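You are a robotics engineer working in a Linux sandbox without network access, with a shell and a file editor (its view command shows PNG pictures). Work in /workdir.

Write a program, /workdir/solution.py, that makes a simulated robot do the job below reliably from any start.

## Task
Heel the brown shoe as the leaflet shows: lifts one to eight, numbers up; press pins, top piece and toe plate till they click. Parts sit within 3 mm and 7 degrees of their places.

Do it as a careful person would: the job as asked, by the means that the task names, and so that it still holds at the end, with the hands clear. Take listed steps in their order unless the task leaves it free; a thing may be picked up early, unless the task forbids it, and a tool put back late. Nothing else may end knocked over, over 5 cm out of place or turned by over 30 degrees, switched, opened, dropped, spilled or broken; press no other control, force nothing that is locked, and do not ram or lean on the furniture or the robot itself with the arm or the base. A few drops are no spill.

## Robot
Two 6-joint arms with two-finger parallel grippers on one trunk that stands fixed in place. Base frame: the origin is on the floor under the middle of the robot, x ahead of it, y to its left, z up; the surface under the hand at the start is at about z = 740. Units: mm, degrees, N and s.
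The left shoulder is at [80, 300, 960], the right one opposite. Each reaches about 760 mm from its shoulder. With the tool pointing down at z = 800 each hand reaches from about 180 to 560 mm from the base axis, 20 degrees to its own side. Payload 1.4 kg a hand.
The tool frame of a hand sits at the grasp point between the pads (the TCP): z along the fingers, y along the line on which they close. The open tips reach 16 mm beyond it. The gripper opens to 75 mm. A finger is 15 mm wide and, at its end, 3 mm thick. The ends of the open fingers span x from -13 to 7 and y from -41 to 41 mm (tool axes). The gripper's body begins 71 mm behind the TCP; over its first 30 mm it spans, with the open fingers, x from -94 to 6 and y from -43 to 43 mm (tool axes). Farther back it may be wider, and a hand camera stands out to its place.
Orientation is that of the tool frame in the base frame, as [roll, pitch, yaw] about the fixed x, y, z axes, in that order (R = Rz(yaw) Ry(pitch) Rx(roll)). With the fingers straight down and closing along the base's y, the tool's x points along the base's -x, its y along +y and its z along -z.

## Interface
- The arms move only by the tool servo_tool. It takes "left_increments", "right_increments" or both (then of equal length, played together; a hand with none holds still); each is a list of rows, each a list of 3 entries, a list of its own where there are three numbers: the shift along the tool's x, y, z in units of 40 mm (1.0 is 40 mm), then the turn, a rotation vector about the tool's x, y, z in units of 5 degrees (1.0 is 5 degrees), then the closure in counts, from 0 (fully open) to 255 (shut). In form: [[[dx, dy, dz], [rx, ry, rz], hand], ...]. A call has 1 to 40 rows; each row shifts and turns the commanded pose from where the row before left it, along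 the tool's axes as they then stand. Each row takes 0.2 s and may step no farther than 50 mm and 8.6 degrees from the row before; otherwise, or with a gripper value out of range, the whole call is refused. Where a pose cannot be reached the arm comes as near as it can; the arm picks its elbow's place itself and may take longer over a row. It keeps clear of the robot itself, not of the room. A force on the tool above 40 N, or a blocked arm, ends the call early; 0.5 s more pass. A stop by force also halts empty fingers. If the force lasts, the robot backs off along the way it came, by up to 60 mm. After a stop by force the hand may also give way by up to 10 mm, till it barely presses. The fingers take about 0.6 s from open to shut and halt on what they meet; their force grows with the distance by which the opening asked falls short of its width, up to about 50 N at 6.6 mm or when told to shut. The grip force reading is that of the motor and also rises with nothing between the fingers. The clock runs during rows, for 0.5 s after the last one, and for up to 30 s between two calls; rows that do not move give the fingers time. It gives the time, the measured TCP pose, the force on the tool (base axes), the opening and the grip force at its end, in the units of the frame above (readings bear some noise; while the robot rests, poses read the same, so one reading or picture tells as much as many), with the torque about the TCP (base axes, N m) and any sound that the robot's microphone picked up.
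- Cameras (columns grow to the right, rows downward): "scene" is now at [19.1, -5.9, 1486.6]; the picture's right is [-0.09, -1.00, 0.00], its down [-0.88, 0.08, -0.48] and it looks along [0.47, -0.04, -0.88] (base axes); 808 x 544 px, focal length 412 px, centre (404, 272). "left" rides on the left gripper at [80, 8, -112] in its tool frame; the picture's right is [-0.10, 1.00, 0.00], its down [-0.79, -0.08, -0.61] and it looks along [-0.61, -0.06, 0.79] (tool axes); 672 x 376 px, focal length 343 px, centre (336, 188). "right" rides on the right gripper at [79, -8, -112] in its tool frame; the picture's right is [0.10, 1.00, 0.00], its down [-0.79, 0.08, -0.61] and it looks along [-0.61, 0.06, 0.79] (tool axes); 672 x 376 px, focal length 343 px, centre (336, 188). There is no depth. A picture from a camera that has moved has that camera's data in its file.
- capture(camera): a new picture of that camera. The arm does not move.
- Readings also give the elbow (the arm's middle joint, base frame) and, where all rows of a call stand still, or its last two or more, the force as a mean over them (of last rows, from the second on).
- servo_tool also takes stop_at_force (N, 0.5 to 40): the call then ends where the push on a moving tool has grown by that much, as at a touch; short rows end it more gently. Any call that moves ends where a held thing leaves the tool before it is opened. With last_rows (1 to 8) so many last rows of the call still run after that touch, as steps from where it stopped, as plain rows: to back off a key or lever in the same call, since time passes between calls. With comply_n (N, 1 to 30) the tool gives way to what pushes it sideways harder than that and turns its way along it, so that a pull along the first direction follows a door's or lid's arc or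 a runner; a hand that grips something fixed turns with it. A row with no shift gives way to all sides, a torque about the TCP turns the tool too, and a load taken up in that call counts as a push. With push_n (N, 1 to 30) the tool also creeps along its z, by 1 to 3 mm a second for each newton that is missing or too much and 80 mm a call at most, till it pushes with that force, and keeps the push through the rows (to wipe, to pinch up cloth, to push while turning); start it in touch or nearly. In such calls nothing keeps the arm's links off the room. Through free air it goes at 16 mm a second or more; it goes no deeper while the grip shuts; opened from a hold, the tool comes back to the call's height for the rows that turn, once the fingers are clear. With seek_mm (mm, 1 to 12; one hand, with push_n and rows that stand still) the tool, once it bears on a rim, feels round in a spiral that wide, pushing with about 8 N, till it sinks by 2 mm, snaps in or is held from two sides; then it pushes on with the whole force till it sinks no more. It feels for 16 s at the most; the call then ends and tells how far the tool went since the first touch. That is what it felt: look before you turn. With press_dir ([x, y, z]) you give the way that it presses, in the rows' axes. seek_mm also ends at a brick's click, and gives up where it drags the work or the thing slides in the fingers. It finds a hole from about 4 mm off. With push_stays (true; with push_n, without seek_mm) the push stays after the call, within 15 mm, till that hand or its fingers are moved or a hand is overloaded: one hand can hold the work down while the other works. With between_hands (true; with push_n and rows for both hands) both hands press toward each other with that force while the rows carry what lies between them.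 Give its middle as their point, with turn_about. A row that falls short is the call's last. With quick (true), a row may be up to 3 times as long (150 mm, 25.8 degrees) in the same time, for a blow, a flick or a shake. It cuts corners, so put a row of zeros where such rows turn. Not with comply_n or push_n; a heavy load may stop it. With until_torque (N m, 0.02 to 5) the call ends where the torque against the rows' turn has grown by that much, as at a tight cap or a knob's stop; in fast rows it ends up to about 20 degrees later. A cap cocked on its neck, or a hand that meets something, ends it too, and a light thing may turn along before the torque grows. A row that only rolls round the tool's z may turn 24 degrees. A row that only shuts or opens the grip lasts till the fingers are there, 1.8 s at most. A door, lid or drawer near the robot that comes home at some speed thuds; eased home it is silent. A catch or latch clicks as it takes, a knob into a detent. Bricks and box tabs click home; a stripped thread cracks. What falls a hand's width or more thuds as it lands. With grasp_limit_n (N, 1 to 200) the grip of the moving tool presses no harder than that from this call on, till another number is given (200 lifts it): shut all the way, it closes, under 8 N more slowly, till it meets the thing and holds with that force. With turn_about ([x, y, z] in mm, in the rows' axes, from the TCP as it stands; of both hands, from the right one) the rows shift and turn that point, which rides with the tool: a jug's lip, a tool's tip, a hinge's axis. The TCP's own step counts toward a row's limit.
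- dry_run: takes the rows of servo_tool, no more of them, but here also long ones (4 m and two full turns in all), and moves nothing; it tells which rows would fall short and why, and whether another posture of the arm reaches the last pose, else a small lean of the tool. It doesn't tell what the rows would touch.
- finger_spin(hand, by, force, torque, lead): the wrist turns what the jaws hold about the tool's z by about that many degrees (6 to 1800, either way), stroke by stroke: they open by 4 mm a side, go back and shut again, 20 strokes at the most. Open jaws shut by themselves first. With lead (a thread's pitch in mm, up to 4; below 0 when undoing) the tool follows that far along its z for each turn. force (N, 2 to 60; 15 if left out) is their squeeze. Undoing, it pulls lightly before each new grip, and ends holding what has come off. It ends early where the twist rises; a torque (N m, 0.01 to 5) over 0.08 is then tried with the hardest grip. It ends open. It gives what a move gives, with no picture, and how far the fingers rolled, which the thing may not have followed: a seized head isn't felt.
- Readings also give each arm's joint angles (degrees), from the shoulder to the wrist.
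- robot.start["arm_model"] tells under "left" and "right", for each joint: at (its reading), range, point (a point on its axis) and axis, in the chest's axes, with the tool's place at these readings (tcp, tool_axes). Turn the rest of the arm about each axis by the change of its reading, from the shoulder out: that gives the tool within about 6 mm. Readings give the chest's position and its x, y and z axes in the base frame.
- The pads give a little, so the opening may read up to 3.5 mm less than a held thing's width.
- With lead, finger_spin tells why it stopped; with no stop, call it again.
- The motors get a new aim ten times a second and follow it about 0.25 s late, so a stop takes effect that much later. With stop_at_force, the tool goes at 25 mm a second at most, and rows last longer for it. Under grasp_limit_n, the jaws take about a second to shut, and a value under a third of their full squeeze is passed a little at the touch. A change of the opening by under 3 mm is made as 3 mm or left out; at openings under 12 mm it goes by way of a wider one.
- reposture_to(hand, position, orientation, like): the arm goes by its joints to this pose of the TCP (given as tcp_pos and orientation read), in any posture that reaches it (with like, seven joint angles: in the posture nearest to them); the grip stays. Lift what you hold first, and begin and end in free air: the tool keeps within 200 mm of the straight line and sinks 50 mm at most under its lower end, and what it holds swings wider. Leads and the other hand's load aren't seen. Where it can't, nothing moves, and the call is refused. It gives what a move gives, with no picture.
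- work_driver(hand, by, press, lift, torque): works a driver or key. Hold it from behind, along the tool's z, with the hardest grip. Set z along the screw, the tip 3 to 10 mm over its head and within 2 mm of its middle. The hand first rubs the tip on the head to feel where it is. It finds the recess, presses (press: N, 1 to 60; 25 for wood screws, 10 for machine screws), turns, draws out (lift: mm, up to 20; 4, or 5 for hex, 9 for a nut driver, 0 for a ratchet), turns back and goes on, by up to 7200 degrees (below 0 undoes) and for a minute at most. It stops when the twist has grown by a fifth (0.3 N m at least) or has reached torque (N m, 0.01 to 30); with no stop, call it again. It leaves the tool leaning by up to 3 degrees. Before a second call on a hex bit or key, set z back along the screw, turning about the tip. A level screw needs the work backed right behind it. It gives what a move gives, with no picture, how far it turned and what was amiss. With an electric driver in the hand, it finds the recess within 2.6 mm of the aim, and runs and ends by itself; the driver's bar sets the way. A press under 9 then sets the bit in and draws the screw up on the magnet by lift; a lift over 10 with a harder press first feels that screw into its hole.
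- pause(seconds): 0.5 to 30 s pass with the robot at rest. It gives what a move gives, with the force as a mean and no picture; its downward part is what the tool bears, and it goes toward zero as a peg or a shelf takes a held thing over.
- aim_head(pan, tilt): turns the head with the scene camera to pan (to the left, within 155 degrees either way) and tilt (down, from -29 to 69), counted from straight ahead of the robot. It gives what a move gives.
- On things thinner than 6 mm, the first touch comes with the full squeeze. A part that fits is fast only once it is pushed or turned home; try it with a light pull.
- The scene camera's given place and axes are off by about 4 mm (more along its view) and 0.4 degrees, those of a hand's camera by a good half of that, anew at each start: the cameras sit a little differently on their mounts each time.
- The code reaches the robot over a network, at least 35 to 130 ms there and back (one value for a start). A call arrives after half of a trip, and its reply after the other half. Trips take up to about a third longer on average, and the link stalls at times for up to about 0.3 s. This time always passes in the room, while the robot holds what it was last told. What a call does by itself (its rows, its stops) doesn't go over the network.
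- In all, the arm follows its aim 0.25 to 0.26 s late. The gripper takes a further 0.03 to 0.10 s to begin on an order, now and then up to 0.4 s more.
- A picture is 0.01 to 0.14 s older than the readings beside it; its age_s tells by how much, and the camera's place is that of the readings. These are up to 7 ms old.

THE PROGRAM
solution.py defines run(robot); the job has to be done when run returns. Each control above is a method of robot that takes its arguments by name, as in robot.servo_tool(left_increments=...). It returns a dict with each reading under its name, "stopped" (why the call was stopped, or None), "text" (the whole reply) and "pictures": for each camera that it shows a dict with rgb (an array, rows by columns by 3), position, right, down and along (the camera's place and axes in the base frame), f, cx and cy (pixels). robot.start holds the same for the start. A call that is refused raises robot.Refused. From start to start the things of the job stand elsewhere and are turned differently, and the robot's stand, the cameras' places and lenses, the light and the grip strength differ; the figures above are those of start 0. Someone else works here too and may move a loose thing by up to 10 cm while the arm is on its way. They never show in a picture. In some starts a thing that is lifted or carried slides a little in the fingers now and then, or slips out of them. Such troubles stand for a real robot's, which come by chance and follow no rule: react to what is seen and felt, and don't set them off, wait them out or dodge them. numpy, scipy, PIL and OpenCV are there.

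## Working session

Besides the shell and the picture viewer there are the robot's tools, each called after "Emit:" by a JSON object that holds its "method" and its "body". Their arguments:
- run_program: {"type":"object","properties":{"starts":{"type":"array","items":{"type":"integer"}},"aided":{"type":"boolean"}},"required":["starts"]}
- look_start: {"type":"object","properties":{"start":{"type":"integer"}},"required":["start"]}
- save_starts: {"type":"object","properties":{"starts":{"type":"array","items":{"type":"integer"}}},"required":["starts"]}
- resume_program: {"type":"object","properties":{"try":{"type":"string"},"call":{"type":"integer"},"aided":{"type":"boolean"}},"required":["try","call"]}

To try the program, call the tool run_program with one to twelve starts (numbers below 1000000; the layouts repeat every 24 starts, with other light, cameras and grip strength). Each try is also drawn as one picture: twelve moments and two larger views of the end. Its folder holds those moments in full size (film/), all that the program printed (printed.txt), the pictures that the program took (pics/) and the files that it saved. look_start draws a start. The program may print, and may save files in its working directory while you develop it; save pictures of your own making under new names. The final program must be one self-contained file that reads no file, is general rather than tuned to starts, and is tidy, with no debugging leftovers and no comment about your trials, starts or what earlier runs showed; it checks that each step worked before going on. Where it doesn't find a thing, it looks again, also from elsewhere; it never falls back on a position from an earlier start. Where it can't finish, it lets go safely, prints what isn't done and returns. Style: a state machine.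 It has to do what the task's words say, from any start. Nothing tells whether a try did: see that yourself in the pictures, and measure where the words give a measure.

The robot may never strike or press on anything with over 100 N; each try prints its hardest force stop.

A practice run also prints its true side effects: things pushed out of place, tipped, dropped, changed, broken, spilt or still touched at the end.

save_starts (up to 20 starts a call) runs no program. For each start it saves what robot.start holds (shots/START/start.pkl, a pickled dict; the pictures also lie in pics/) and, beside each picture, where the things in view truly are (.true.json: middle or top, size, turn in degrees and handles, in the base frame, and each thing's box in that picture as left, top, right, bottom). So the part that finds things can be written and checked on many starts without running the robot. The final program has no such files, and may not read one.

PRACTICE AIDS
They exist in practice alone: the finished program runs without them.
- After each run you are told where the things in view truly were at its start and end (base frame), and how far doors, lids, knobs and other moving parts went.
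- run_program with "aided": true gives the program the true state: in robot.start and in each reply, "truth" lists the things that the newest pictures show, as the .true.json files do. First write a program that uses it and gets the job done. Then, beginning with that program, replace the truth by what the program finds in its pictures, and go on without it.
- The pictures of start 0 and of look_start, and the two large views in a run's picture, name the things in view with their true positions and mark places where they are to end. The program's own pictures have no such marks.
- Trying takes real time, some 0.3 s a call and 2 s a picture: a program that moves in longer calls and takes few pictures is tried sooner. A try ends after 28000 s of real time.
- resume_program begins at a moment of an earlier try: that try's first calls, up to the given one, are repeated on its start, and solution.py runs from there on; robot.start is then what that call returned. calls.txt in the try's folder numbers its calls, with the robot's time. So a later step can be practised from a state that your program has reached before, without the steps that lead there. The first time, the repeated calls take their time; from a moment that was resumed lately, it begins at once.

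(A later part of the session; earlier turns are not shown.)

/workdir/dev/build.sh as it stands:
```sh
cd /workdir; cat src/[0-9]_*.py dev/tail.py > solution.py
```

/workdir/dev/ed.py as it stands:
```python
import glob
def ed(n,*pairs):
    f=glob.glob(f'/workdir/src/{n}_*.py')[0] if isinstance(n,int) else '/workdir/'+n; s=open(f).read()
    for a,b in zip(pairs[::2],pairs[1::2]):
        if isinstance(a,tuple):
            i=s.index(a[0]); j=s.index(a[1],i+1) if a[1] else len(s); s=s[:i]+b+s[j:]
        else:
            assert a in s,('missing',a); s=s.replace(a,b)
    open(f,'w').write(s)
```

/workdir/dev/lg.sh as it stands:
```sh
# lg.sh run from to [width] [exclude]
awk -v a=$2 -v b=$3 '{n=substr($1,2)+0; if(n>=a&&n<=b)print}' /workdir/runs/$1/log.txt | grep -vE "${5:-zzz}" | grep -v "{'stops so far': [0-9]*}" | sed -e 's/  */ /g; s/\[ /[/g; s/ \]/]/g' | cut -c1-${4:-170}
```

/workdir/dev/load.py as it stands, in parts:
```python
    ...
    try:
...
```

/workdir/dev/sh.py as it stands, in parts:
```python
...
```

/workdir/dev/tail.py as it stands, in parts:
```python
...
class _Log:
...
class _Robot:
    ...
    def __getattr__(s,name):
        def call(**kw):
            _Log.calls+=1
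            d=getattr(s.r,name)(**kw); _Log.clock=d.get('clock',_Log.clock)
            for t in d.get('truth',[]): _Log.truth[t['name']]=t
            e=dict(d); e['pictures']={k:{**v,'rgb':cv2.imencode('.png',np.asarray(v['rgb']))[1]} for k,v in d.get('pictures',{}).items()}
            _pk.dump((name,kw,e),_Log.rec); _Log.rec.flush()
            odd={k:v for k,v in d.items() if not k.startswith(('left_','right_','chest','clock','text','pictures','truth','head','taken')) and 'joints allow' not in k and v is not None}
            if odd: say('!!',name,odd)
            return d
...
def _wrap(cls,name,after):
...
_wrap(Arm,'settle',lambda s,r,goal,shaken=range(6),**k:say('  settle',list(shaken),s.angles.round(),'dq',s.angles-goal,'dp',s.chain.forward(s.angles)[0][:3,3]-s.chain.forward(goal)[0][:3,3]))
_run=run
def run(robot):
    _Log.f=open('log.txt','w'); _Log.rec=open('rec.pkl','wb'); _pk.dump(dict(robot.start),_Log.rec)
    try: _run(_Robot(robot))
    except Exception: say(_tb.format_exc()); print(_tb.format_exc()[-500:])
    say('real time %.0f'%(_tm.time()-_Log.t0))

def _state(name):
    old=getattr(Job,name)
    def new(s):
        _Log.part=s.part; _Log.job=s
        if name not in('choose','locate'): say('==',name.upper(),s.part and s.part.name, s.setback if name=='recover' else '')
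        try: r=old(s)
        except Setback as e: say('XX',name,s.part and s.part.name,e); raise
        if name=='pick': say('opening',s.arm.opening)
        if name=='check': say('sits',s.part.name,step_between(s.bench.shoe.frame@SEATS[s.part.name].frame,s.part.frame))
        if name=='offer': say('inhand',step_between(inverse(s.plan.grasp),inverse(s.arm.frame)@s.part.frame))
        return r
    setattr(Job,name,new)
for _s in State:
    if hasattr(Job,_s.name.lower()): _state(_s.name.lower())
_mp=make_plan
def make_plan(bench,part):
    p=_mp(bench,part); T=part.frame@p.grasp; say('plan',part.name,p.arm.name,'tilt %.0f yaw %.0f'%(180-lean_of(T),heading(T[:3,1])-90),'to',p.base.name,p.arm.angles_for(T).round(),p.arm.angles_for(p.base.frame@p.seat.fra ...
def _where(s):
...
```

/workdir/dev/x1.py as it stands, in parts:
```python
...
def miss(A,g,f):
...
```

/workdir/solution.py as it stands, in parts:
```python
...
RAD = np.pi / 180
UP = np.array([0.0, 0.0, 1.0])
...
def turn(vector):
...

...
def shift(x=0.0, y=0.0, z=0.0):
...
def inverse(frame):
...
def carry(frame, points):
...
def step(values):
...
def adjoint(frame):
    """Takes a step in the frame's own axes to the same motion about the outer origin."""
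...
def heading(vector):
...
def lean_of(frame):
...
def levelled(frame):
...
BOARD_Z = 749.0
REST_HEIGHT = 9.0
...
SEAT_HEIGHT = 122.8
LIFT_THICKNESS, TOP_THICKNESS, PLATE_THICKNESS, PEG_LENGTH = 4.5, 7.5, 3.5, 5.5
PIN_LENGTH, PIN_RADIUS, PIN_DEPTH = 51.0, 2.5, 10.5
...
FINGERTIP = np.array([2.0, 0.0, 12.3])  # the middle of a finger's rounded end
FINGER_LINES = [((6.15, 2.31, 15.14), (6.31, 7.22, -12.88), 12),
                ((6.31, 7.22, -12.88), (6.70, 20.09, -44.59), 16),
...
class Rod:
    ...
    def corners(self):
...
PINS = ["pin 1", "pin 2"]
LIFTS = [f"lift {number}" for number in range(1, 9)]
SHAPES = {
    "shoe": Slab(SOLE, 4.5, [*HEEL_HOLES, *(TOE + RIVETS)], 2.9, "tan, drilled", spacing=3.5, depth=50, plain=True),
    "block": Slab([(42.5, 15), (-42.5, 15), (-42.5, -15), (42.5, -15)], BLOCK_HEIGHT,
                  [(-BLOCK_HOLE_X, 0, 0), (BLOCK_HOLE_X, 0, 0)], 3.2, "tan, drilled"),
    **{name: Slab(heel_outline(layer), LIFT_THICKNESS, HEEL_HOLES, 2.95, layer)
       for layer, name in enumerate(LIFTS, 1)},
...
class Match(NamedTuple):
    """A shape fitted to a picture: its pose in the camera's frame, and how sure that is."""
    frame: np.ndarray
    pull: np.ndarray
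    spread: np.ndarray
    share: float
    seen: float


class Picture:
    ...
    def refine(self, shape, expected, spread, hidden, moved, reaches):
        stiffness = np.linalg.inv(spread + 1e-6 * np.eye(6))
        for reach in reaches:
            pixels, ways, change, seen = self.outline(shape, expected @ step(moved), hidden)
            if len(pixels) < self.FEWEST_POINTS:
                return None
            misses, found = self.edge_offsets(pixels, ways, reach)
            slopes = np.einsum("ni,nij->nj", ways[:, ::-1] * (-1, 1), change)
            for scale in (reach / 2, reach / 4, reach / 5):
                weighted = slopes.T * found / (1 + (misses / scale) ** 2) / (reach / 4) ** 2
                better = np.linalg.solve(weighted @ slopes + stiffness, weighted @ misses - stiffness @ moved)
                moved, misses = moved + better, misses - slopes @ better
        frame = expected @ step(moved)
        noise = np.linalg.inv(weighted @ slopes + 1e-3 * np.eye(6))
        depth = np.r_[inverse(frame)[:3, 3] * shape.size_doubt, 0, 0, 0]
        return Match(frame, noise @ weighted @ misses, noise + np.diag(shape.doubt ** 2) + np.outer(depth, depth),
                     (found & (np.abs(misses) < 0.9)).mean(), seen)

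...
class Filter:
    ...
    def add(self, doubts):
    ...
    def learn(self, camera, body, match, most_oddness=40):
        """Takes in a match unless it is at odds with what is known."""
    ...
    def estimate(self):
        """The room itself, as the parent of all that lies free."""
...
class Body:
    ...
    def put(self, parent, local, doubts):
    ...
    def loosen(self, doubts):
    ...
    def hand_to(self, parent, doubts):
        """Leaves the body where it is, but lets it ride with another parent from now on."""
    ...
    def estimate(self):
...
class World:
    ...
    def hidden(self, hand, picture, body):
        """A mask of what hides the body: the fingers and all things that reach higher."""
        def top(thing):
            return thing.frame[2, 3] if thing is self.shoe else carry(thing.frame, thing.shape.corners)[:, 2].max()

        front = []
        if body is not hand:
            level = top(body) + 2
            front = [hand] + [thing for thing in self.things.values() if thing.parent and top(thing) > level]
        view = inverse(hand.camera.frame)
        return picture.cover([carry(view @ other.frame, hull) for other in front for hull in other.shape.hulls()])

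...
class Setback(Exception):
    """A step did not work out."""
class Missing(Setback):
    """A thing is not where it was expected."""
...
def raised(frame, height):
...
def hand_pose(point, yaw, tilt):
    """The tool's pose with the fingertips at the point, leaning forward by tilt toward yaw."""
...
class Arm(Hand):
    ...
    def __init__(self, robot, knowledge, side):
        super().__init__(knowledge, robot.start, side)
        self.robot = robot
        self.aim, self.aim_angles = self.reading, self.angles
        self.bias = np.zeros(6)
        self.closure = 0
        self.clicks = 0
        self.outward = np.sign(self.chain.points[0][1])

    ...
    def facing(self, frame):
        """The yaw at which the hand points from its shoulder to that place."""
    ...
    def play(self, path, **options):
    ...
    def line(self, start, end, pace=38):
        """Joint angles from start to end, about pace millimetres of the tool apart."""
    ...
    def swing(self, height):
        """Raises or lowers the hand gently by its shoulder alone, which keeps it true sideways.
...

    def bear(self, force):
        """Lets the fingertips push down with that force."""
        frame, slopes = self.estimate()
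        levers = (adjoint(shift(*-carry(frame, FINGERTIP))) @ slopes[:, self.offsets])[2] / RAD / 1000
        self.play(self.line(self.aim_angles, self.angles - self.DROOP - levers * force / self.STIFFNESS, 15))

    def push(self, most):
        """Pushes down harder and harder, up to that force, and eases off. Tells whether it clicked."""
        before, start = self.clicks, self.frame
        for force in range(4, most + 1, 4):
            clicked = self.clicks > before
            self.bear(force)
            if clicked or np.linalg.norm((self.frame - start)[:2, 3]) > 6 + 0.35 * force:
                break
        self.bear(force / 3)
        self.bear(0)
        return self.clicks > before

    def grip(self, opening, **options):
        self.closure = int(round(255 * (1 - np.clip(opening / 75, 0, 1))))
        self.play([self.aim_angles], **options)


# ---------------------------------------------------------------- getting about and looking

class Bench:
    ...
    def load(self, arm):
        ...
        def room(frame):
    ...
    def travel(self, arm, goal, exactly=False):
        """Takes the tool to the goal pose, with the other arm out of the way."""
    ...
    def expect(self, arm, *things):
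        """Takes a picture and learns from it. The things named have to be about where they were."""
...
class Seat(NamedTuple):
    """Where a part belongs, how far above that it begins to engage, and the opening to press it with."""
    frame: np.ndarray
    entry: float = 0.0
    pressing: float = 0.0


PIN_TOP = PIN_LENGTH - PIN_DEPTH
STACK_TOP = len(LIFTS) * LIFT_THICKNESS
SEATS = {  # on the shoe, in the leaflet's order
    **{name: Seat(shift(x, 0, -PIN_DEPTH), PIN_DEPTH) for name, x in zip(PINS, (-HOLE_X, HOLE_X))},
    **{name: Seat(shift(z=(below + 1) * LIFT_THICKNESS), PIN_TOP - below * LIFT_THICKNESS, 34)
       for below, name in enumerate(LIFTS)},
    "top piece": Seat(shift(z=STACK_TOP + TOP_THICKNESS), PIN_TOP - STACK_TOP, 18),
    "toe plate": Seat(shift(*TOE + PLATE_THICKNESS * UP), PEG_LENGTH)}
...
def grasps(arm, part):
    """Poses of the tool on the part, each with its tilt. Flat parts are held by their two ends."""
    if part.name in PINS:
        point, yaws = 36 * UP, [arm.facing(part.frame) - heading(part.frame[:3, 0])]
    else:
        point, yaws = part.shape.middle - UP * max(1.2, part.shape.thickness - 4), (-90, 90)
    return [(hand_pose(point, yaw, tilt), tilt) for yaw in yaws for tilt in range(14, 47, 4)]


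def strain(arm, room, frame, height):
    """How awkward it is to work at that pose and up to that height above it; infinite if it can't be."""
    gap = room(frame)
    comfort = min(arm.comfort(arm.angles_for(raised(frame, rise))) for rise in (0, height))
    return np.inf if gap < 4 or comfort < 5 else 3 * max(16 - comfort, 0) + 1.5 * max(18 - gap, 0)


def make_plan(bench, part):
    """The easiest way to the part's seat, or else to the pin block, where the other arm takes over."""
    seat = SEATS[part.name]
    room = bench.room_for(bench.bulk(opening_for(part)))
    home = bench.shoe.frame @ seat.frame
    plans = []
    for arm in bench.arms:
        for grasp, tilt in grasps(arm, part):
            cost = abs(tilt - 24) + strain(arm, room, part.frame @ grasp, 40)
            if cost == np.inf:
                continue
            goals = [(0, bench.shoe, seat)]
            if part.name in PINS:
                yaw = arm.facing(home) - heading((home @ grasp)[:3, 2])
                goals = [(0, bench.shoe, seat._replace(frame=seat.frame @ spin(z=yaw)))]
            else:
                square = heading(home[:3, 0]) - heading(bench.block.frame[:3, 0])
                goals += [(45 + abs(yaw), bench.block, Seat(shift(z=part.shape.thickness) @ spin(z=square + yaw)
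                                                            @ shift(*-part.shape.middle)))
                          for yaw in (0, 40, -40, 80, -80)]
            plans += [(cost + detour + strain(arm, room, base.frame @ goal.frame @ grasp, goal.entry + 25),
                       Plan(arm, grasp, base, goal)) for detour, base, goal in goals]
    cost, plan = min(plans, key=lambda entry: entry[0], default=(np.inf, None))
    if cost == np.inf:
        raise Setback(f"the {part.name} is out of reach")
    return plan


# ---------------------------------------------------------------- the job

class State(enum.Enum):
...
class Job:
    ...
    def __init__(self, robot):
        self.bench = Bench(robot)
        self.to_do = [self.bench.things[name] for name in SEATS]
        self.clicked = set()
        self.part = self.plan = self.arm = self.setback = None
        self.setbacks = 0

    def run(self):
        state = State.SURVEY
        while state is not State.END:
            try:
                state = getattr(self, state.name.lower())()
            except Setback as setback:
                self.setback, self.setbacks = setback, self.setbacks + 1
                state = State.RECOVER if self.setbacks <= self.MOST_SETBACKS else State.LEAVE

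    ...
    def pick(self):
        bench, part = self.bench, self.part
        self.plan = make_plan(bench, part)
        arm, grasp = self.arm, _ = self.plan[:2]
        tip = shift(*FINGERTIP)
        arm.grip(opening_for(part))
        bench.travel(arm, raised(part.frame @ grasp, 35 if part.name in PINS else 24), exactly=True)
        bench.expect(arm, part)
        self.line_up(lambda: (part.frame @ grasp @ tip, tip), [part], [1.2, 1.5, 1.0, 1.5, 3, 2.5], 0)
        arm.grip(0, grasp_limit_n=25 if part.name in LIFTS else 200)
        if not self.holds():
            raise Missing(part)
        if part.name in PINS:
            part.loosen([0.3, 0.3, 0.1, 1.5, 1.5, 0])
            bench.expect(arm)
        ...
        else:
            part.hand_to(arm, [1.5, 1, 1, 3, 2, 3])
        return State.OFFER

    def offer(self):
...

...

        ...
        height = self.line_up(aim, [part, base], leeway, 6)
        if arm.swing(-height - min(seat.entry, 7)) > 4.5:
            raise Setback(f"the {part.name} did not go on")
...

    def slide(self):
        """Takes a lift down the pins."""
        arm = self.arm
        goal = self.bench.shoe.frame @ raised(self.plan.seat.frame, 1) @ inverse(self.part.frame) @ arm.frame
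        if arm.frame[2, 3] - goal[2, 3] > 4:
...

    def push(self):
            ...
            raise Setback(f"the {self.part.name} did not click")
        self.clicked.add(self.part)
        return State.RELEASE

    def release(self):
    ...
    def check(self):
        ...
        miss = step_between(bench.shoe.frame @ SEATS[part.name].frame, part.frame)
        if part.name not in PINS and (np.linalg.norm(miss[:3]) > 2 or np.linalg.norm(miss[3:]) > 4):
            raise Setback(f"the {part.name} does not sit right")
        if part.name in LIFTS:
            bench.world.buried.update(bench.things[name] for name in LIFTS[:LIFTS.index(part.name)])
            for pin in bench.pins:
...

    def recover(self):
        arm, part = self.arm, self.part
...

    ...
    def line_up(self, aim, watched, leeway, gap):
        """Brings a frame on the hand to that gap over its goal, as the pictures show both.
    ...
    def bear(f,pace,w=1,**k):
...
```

Emit:
{"method": "resume_program", "body": {"try": "010_start19", "call": 37}}

```text
start 19: the program ran to its end; ended at 77 s after 15 calls; force stops 0; side effects: heel pin is still touched; picture: runs/013_start19/film.png
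truly, at the start (base frame, mm): number one heel lift middle [590.0, 255.0, 760.0], turned -90.0 degrees; number two heel lift middle [475.0, -331.0, 760.0], turned -90.0 degrees; number three heel lift middle [475.0, 147.0, 760.0], turned -90.0 degrees; number four heel lift middle [590.0, -439.0, 760.0], turned -90.0 degrees; number five heel lift middle [590.0, 145.0, 760.0], turned -90.0 degrees; number six heel lift middle [475.0, 248.0, 760.0], turned -90.0 degrees; number seven heel lift middle [475.0, -443.0, 760.0], turned -90.0 degrees; number eight heel lift middle [590.0, -339.0, 760.0], turned -90.0 degrees; heel pin middle [395.0, -115.0, 775.0], turned -90.0 degrees; heel pin middle [395.0, -160.0, 775.0], turned -90.0 degrees; rubber top piece middle [395.0, -20.0, 762.0], turned -90.0 degrees; toe plate middle [394.0, -247.0, 757.0], turned -90.0 degrees; brown lasted shoe middle [550.0, -125.0, 828.0], turned -90.0 degrees; heel building board middle [505.0, -95.0, 752.0], turned -90.0 degrees; red flannel middle [769.0, 456.0, 758.0], its own corners [[713.0, 508.0, 741.0], [744.0, 401.0, 741.0], [875.0, 381.0, 741.0], [824.0, 567.0, 741.0]], 35% lying open; blue sock middle [756.0, -519.0, 743.0], its own corners (two of the hem, then the upper outer ends) [[697.0, -661.0, 745.0], [827.0, -529.0, 744.0], [772.0, -355.0, 745.0], [714.0, -377.0, 748.0]], the middle of its top edge [743.0, -539.0, 743.0], 100% lying open
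truly, at the end (base frame, mm): number one heel lift middle [590.0, 255.0, 760.0], turned -90.0 degrees; number two heel lift middle [475.0, -331.0, 760.0], turned -90.0 degrees; number three heel lift middle [475.0, 147.0, 760.0], turned -90.0 degrees; number four heel lift middle [590.0, -439.0, 760.0], turned -90.0 degrees; number five heel lift middle [590.0, 145.0, 760.0], turned -90.0 degrees; number six heel lift middle [475.0, 248.0, 760.0], turned -90.0 degrees; number seven heel lift middle [475.0, -443.0, 760.0], turned -90.0 degrees; number eight heel lift middle [590.0, -339.0, 760.0], turned -90.0 degrees; heel pin middle [549.0, -46.0, 886.0], turned -82.0 degrees; heel pin middle [395.0, -160.0, 775.0], turned -90.0 degrees; rubber top piece middle [395.0, -20.0, 762.0], turned -90.0 degrees; toe plate middle [394.0, -247.0, 757.0], turned -90.0 degrees; brown lasted shoe middle [550.0, -125.0, 828.0], turned -90.0 degrees; heel building board middle [505.0, -95.0, 752.0], turned -90.0 degrees; heel leaflet middle [830.0, -120.0, 873.0], turned -97.0 degrees; yellow duster middle [833.0, 259.0, 756.0], its own corners [[934.0, 307.0, 741.0], [908.0, 194.0, 741.0], [843.0, 159.0, 771.0], [721.0, 264.0, 741.0]], 36% lying open
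```

```bash
cd /workdir; d=$(ls -t runs | head -1); echo $d; sh dev/lg.sh $d 0 999 250
```

```text
013_start19
[1 59] 15 1 6 OK [0.01 1.91 1.54 3.59 0.12 -0.02] [-0.2 0.9 3.9] [547.2 -47.6 915.7]
[2 60] 15 1 12 OK [0.01 4.02 2.81 7.25 0.29 0.01] [-1.7 -0.3 8.4] [545.6 -48.4 910.9]
[3 61] pause [-0.89 0.14 8.91] [545.7 -48.4 910.9] [26.97 42.03 66.71 36.97 88.77 0.39]
[4 62] 15 1 16 OK [-0.02 5.76 3.71 9.73 0.27 -0.03] [-1.4 -0.4 13.8] [544.8 -48.8 908.1]
[5 64] !! servo_tool {'stopped': 'stopped in row 2 (right hand): the arm was blocked; the commanded pose is now the measured one', 'heard': 'snap', 'stops so far': 1, 'stopped in row 2 (right hand)': 'the arm was blocked; the commanded pose is now th
[5 64] 15 1 20 STOP [-0.03 7.15 5.02 12.88 0.5 -0.21] [0.1 0.4 4.] [547.8 -46.5 907.7]
[6 65] 25 1 9 OK [0.02 3.1 2.22 5.27 0.16 0.03] [2.8 1.8 9.1] [546.8 -47.4 905.9]
[7 66] 25 1 0 OK [-0.04 -0.14 0.08 0.22 -0.04 -0.03] [-6.1 -3.6 -1.5] [547.8 -46.5 907.8]
[8 67] pause [-4.4 -2.11 -1.11] [547.7 -46.4 908.] [27.03 42.29 67.13 35.75 88.65 0.36]
[9 69] 15 1 12 OK [-0.08 4.73 1.71 8.21 0.08 -0.06] [2.7 0.5 16.1] [545.7 -47.1 904.7]
[10 70] pause [0.53 -0.09 15.18] [545.7 -47.2 904.5] [27.1 41.92 68.52 34.83 88.82 0.33]
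[11 71] still [0.72 0.14 15.38] [545.7 -47.2 904.5]
[12 72] 25 1 0 OK [0.01 0.46 -0.93 1.31 0.13 -0.07] [5.9 2.4 5.7] [547. -46.1 907.7]
[13 75] !! servo_tool {'stopped': 'stopped in row 11 (right hand): the arm was blocked; the commanded pose is now the measured one', 'stops so far': 2, 'stopped in row 11 (right hand)': 'the arm was blocked; the commanded pose is now the measured one
[13 75] 15 1 24 STOP [-0.07 10.58 2.51 18.72 0.54 -0.2] [-1.6 -0.3 6.1] [545.4 -46. 906.4]
[14 76] pause [-3.18 -1.55 3.01] [545.7 -46.1 907.1] [27.17 39.51 73.13 29.97 88.74 0.46]
[15 77] still [-3.3 -2.25 1.83] [545.7 -46.1 907.2]
[15 77] real time 38
```

```bash
cd /workdir && sh dev/lg.sh 010_start0 74 119 210 "settle|==" | sed -E 's/ ~?(L[3-8]|block|top piece|toe plate):[0-9./]+( |$)/ /g'; python dev/sh.py '010_start0' 81,84,100,104,108,113 3 .8 380 1000 60 400 .7
```

```text
[76 119] look l L1:0.86/1.00[-1.5 0.6 -1.6 0.5 -0.2 -0.] 
[79 124] look l L1:0.84/0.92[0.3 -0.5 0.2 0.1 -0.1 0.1] 
[79 124] lined up [0.69 0.23 -0.33 0.57 -0.61 -0.51] -0.9
[80 126] opening 68.8
[82 132] look l shoe:0.97/0.42[1.3 -0.4 0.1 0.1 -0.1 0.1] L1:0.68/0.88[-0.3 0.9 -2.7 -0.2 0.2 -0.1] pin 1:0.88/0.60 pin 2:0.79/0.62
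[86 139] look l shoe:0.97/0.44[0.7 -0.7 0.3 0. 0.1 0.2] L1:0.69/0.87[0.1 -0.6 -0.2 -0.2 0.1 0.5] pin 1:0.88/0.31 pin 2:1.00/0.33
[86 139] lined up [-0.02 0.4 -0. -0.09 -0.5 0.29] 4.1
[88 142] swing -11.1 missing -0.5 [-0.34 -0.41 33.27 0.33 -0.79 0.28] [-1.3 0.6 3.1]
[88 142] inhand [-0.01 -0.81 -1.87 0.03 -0.47 0.28]
[92 147] look l shoe:0.97/0.60[-0.7 0.1 0.4 -0.1 0.1 -0.1] L1:0.87/0.77[-0.8 0.1 -0.2 0.7 -0.4 -0.2] pin 1:0.95/1.00 pin 2:0.98/1.00
[92 147] sits lift 1 [-0.62 0.05 -0.2 0.69 -0.41 -0.24]
[92 147] plan lift 2 right tilt 34 yaw 0 to shoe [4. 19. 141. -19. 93. 1.] [43. 44. 66. 39. 112. 35.]
[96 155] look r L2:0.82/1.00[-1.3 -0.4 0.2 0.3 0.3 0.] L7:0.93/0.80 
[99 160] look r L2:0.82/0.93[-0.8 -0.1 -0. 0. -0. -0.] L7:0.91/0.74 ~toe plate:0.72/0.16
[99 160] lined up [0.87 -0.01 -0.58 0.19 -1.02 -0.17] 0.4
[100 162] opening 66.3
[102 168] look r shoe:1.00/0.19[2.5 1.4 0.7 -0.1 -0.3 0.1] L1:0.95/0.42 L2:0.83/0.84[0.4 1.2 -3.2 1.1 0.7 -0.2] pin 1:1.00/0.78 pin 2:1.00/0.76
[106 176] look r shoe:0.98/0.16[-0.4 0.2 -0.3 0. 0. -0.] L1:0.90/0.46 L2:0.94/0.84[-0.2 -0.5 -0.2 0.2 -0.3 -0.1] pin 1:0.81/0.63 pin 2:0.71/0.63
[109 181] look r shoe:0.98/0.16[-1.1 -0.5 -0.1 0. -0. -0.2] L1:0.89/0.49 L2:0.90/0.84[-0.1 -0.2 -0.1 0. -0.1 -0.] pin 1:1.00/0.57 pin 2:0.90/0.59
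[112 186] look r shoe:0.98/0.17[0.5 0.2 0.2 -0.1 -0. 0.1] L1:0.86/0.51 L2:0.94/0.84[-0. -0.2 -0.1 -0. -0. -0.] pin 1:1.00/0.57 pin 2:0.93/0.57
[112 186] lined up [-0.9 -0.36 0. 0.5 -0.51 0.14] 5.8
[115 190] swing -12.8 missing 0.2 [-0.65 -0.31 29.66 0.91 -0.18 0.09] [-0.9 -2.1 1.7]
[115 190] inhand [-0.04 0.1 -3.81 2.35 -0. -0.28]
[119 195] look r shoe:0.93/0.56[-0.5 -0.5 0.4 0.1 -0. 0.] ~L1:0.88/0.17 L2:0.91/0.77[-0.7 0. -0.5 0.5 -0.6 0.2] pin 1:0.84/1.00 pin 2:0.88/1.00
[119 195] sits lift 2 [-0.55 0.04 -0.52 0.46 -0.58 0.17]
[119 195] plan lift 3 left tilt 26 yaw -0 to shoe [18. 26. 125. 2. 98. 15.] [35. 44. 63. 49. 105. 30.]
```

View /workdir/v/s.png

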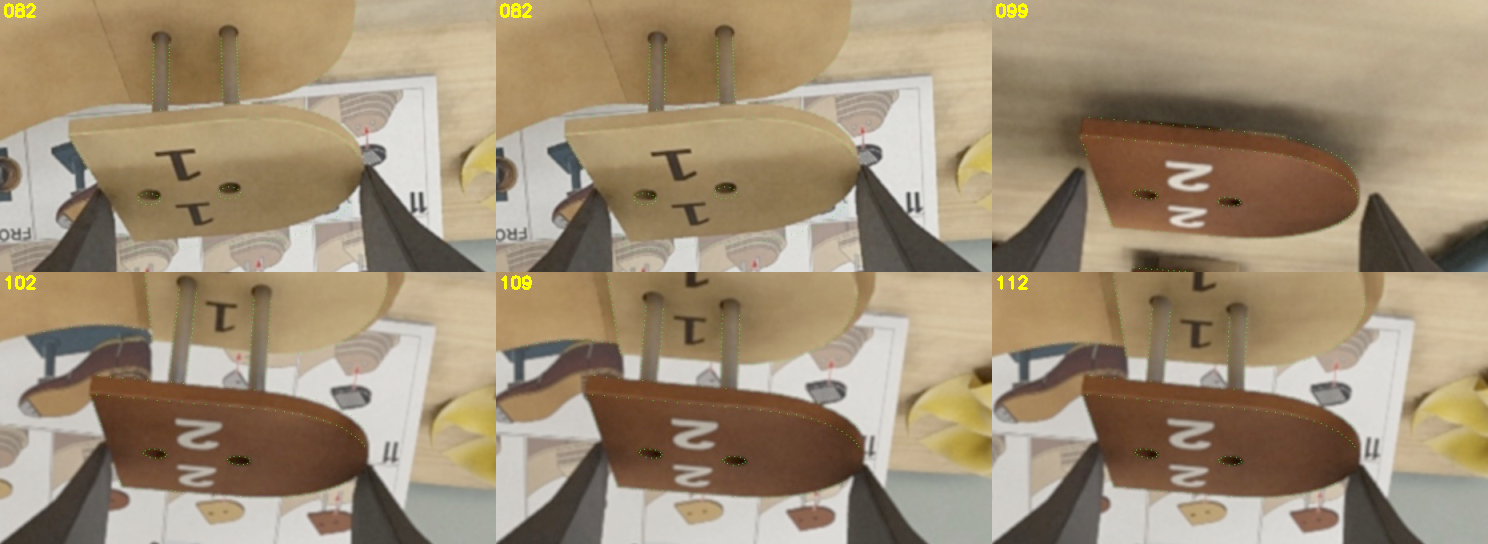

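```bash
cd /workdir && python - <<'E'
import sys; sys.path.insert(0,'dev')
from ed import ed
ed(2,"4.5, 7.5, 3.5, 5.5","4.5, 8.0, 3.5, 5.5")
ed(3,'''    pull: np.ndarray
    spread: np.ndarray
    share: float
    seen: float
''','''    spread: np.ndarray
    pull: np.ndarray = np.zeros(6)  # how much farther the picture alone would take it
    share: float = 1.0  # of the edges in view, those that were found
    seen: float = 1.0  # of all edges, those in view
''',"Match(frame, noise @ weighted @ misses, noise + np.diag(shape.doubt ** 2) + np.outer(depth, depth),","Match(frame, noise + np.diag(shape.doubt ** 2) + np.outer(depth, depth), noise @ weighted @ misses,")
ed(4,"            front = [hand] + [thing for thing in self.things.values() if thing.parent and top(thing) > level]\n",
"""            front = [thing for thing in self.things.values() if thing.parent and top(thing) > level]
            if body.parent is not hand or body.name in PINS:
                front.append(hand)
""")
ed(5,"        self.closure = 0\n","        self.wrist_lead = 8.5  # the robot takes a wrist that lags much more as blocked\n        self.closure = 0\n",
("    def bear(","    def grip("),'''    def bear(self, force):
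        """Lets the fingertips push down with that force, slanted outward if the wrist needs relief."""
        frame, slopes = self.estimate()
        leads = (adjoint(shift(*-carry(frame, FINGERTIP))) @ slopes[:, self.offsets])[:3] / RAD / 1000 / self.STIFFNESS
        down, outward = -force * UP @ leads, turn(UP * self.facing(frame))[:, 0] @ leads
        lead = down - outward * max(down[3] - self.wrist_lead, 0) / outward[3]
        self.play(self.line(self.aim_angles, self.angles - self.DROOP + lead, 15))

    def push(self, most):
        """Pushes down harder and harder, up to that force, and eases off. Tells whether it clicked."""
        before, start = self.clicks, self.frame
        try:
            for force in range(4, most + 1, 4):
                clicked = self.clicks > before
                self.bear(force)
                if clicked or np.linalg.norm((self.frame - start)[:2, 3]) > 6 + 0.35 * force:
                    break
            self.bear(force / 3)
        except Setback:
            self.wrist_lead *= 0.8
        self.bear(0)
        return self.clicks > before

''')
ed(7,"TOP_THICKNESS), PIN_TOP - STACK_TOP, 18)","TOP_THICKNESS), PIN_TOP - STACK_TOP)",", 34)",")",
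'''    """Where a part belongs, how far above that it begins to engage, and the opening to press it with."""''','''    """Where a part belongs, and how far above that it begins to engage."""''',"    pressing: float = 0.0\n","",
"UP * max(1.2, part.shape.thickness - 4)","UP * min(part.shape.thickness - 2, 2.8)",
"cost = abs(tilt - 24) + strain","cost = abs(tilt - 22) * (1 if part.name in LIFTS else 2) + strain",
"# ---------------------------------------------------------------- the job",'''def pressing_pose(bench, part):
    """The arm that presses best on the part with its fingertips, and its tool's pose on the part."""
    choices = []
    for arm in bench.arms:
        yaw = -90 if part.name in LIFTS else arm.facing(part.frame) - heading(part.frame[:3, 0])
        for tilt in range(10, 47, 3):
            touch = hand_pose(FINGERTIP_RADIUS * UP, yaw, tilt)
            choices.append((3 * tilt + strain(arm, levelled(part.frame) @ touch, 20), arm, touch))
    return min(choices, key=lambda choice: choice[0])[1:]


# ---------------------------------------------------------------- the job''',
"def strain(arm, room, frame, height):","def strain(arm, frame, height, room=None):","gap = room(frame)","gap = room(frame) if room else np.inf",
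"strain(arm, room, part.frame @ grasp, 40)","strain(arm, part.frame @ grasp, 40, room)",
"strain(arm, room, base.frame @ goal.frame @ grasp, goal.entry + 25)","strain(arm, base.frame @ goal.frame @ grasp, goal.entry + 25, room)",
("        self.line_up(lambda: (part.frame @ grasp @ tip","        arm.grip(0"),'''        underside = part.frame[2, 3] - np.ptp(part.shape.corners[:, 2])
        stands_free = part.name in PINS or (abs(underside - BOARD_Z - REST_HEIGHT) < 4 and not self.setbacks)
        height = self.line_up(lambda: (part.frame @ grasp @ tip, tip), [part],
                              [1.2, 1.5, 1.0, 1.5, 3, 2.5], 0 if stands_free else 8)
        if not stands_free:
            arm.swing(-height - 1)
''',
"25 if part.name in LIFTS else 200","200 if part.name in (*PINS, \"top piece\") else 20",
"            part.hand_to(arm, [1.5, 1, 1, 3, 2, 3])\n","""            part.hand_to(arm, [3, 1, 1.2, 3, 2, 4])
            squared_by_jaws = Match(inverse(grasp), np.diag(np.square([0.3, 20, 20, 30, 1.5, 0.7])))
            bench.world.room.learn(arm, part, squared_by_jaws)
""",
("        if arm.swing(-height - min(","    def slide("),'''        if arm.swing(-height - min(seat.entry, 7)) > (6 if part.name == "top piece" or not seat.entry else 4.3):
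            raise Setback(f"the {part.name} did not go on")
        if base is bench.block or part.name == "toe plate":
            return State.RELEASE
        return State.SLIDE if part.name in LIFTS else State.PUSH

''',
"raised(self.plan.seat.frame, 1)","raised(self.plan.seat.frame, 2)",
'''        self.clicked.add(self.part)
        return State.RELEASE
''','''        self.clicked.add(self.part)
        return State.RELEASE
''',
("        if part.name not in PINS and (np.linalg.norm(miss[:3])","        if part.name in LIFTS:\n            bench.world.buried"),'''        flush = part.name in PINS or (miss[2] < 1.5 and lean_of(step(miss)) < 3)
        if not flush or part.name not in LIFTS and part not in self.clicked:
            return State.PRESS
        if part.name == "top piece" and not self.presses:
            return State.PRESS
''',
"        self.setbacks = 0\n","        self.setbacks = self.presses = 0\n",
"    def recover(self):",'''    def press(self):
        """Presses a flat part home with the fingertips; on a lift they straddle the pins."""
        bench, part = self.bench, self.part
        self.presses += 1
        if self.presses > 3:
            raise Setback(f"the {part.name} does not go home")
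        arm, touch = self.arm, _ = pressing_pose(bench, part)
        tip = shift(*FINGERTIP)
        arm.grip(34 if part.name in LIFTS else 0)
        bench.travel(arm, raised(levelled(part.frame) @ touch, 20), exactly=True)
        bench.expect(arm, bench.shoe, part)
        height = self.line_up(lambda: (levelled(part.frame) @ touch @ tip, tip), [part], [1.5, 1.5, 2, 3, 4, 5], 6)
        arm.swing(-height - 1)
        if arm.push(8 if part.name in LIFTS else 20 if part in self.clicked else 28):
            self.clicked.add(part)
        part.put(bench.shoe, SEATS[part.name].frame, [0.4, 0.4, 2, 2, 2, 1.5])
        bench.shoe.loosen([1, 1, 0, 0, 0, 0.5])
        return State.CHECK

    def recover(self):''',
"    def run(self):\n        state = State.SURVEY\n","    def run(self, state=State.SURVEY):\n")
ed(2,"FINGER_LINES = ","FINGERTIP_RADIUS = 4.0\nFINGER_LINES = ")
ed('dev/tail.py',"""    try: _run(_Robot(robot))
""","""    _Log.states=open('states.pkl','wb')
    try:
        if '_RESUME' in globals():
            import zlib,base64
            job=_load(zlib.decompress(base64.b64decode(_RESUME[1])),_Robot(robot)); job.run(State[_RESUME[0].upper()])
        else: _run(_Robot(robot))
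""","_run=run\n",'''_run=run
import io as _io
def _dump(job,tag):
    class P(_pk.Pickler):
        def persistent_id(s,o):
            if isinstance(o,_Robot): return 'robot'
            if isinstance(o,Missing): return ('missing',o.thing.name)
            if isinstance(o,type) and globals().get(o.__name__) is o: return o.__name__
    b=_io.BytesIO(); P(b).dump(job); _pk.dump((_Log.calls,tag,b.getvalue()),_Log.states); _Log.states.flush()
def _load(data,robot):
    class U(_pk.Unpickler):
        def persistent_load(s,i): return robot if i=='robot' else i if isinstance(i,tuple) else globals()[i]
    job=U(_io.BytesIO(data)).load()
    if isinstance(job.setback,tuple): job.setback=Missing(job.bench.things[job.setback[1]])
    for n,t in job.bench.things.items():
        if n in PINS: SHAPES[n].sunk=t.shape.sunk
        t.shape=SHAPES[n]
    _Log.job=job
    return job
_wrap(Bench,'picture',lambda s,r,arm:_dump(_Log.job,'picture'))
''',"        _Log.part=s.part; _Log.job=s\n","        _Log.part=s.part; _Log.job=s; _dump(s,name)\n","'head','taken'","'head','taken','stops so','stopped in'",
"'to',p.base.name,","'z %.1f'%part.frame[2,3],'to',p.base.name,")
open('dev/resume.py','w').write('''import sys,pickle,glob,zlib,base64,os
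def states(run):
    f=open(glob.glob('/workdir/runs/'+run)[0]+'/states.pkl','rb')
    try:
        while 1: yield pickle.load(f)
    except EOFError: pass
if __name__=='__main__':
    c,tag,b=[s for s in states(sys.argv[1]) if s[0]==int(sys.argv[2]) and s[1]!='picture' and s[1] in sys.argv[3:4]+[s[1]]*(len(sys.argv)<4)][0]
    os.system('sh /workdir/dev/build.sh'); open('/workdir/solution.py','a').write('\\n_RESUME=(%r,%r)\\n'%(tag,base64.b64encode(zlib.compress(b)))); print(c,tag)
''')
E
sh dev/build.sh; (python dev/mock.py 6 & python dev/mock.py 19; wait) 2>&1 | tail -4; grep -E "XX|Error|line " /tmp/mock6/log.txt /tmp/mock19/log.txt | cut -c1-170|head -20
```

```text
mock 19 done 12 calls 206 pics 78 sim 414 real 32
mock 6 done 12 calls 255 pics 90 sim 487 real 37
```

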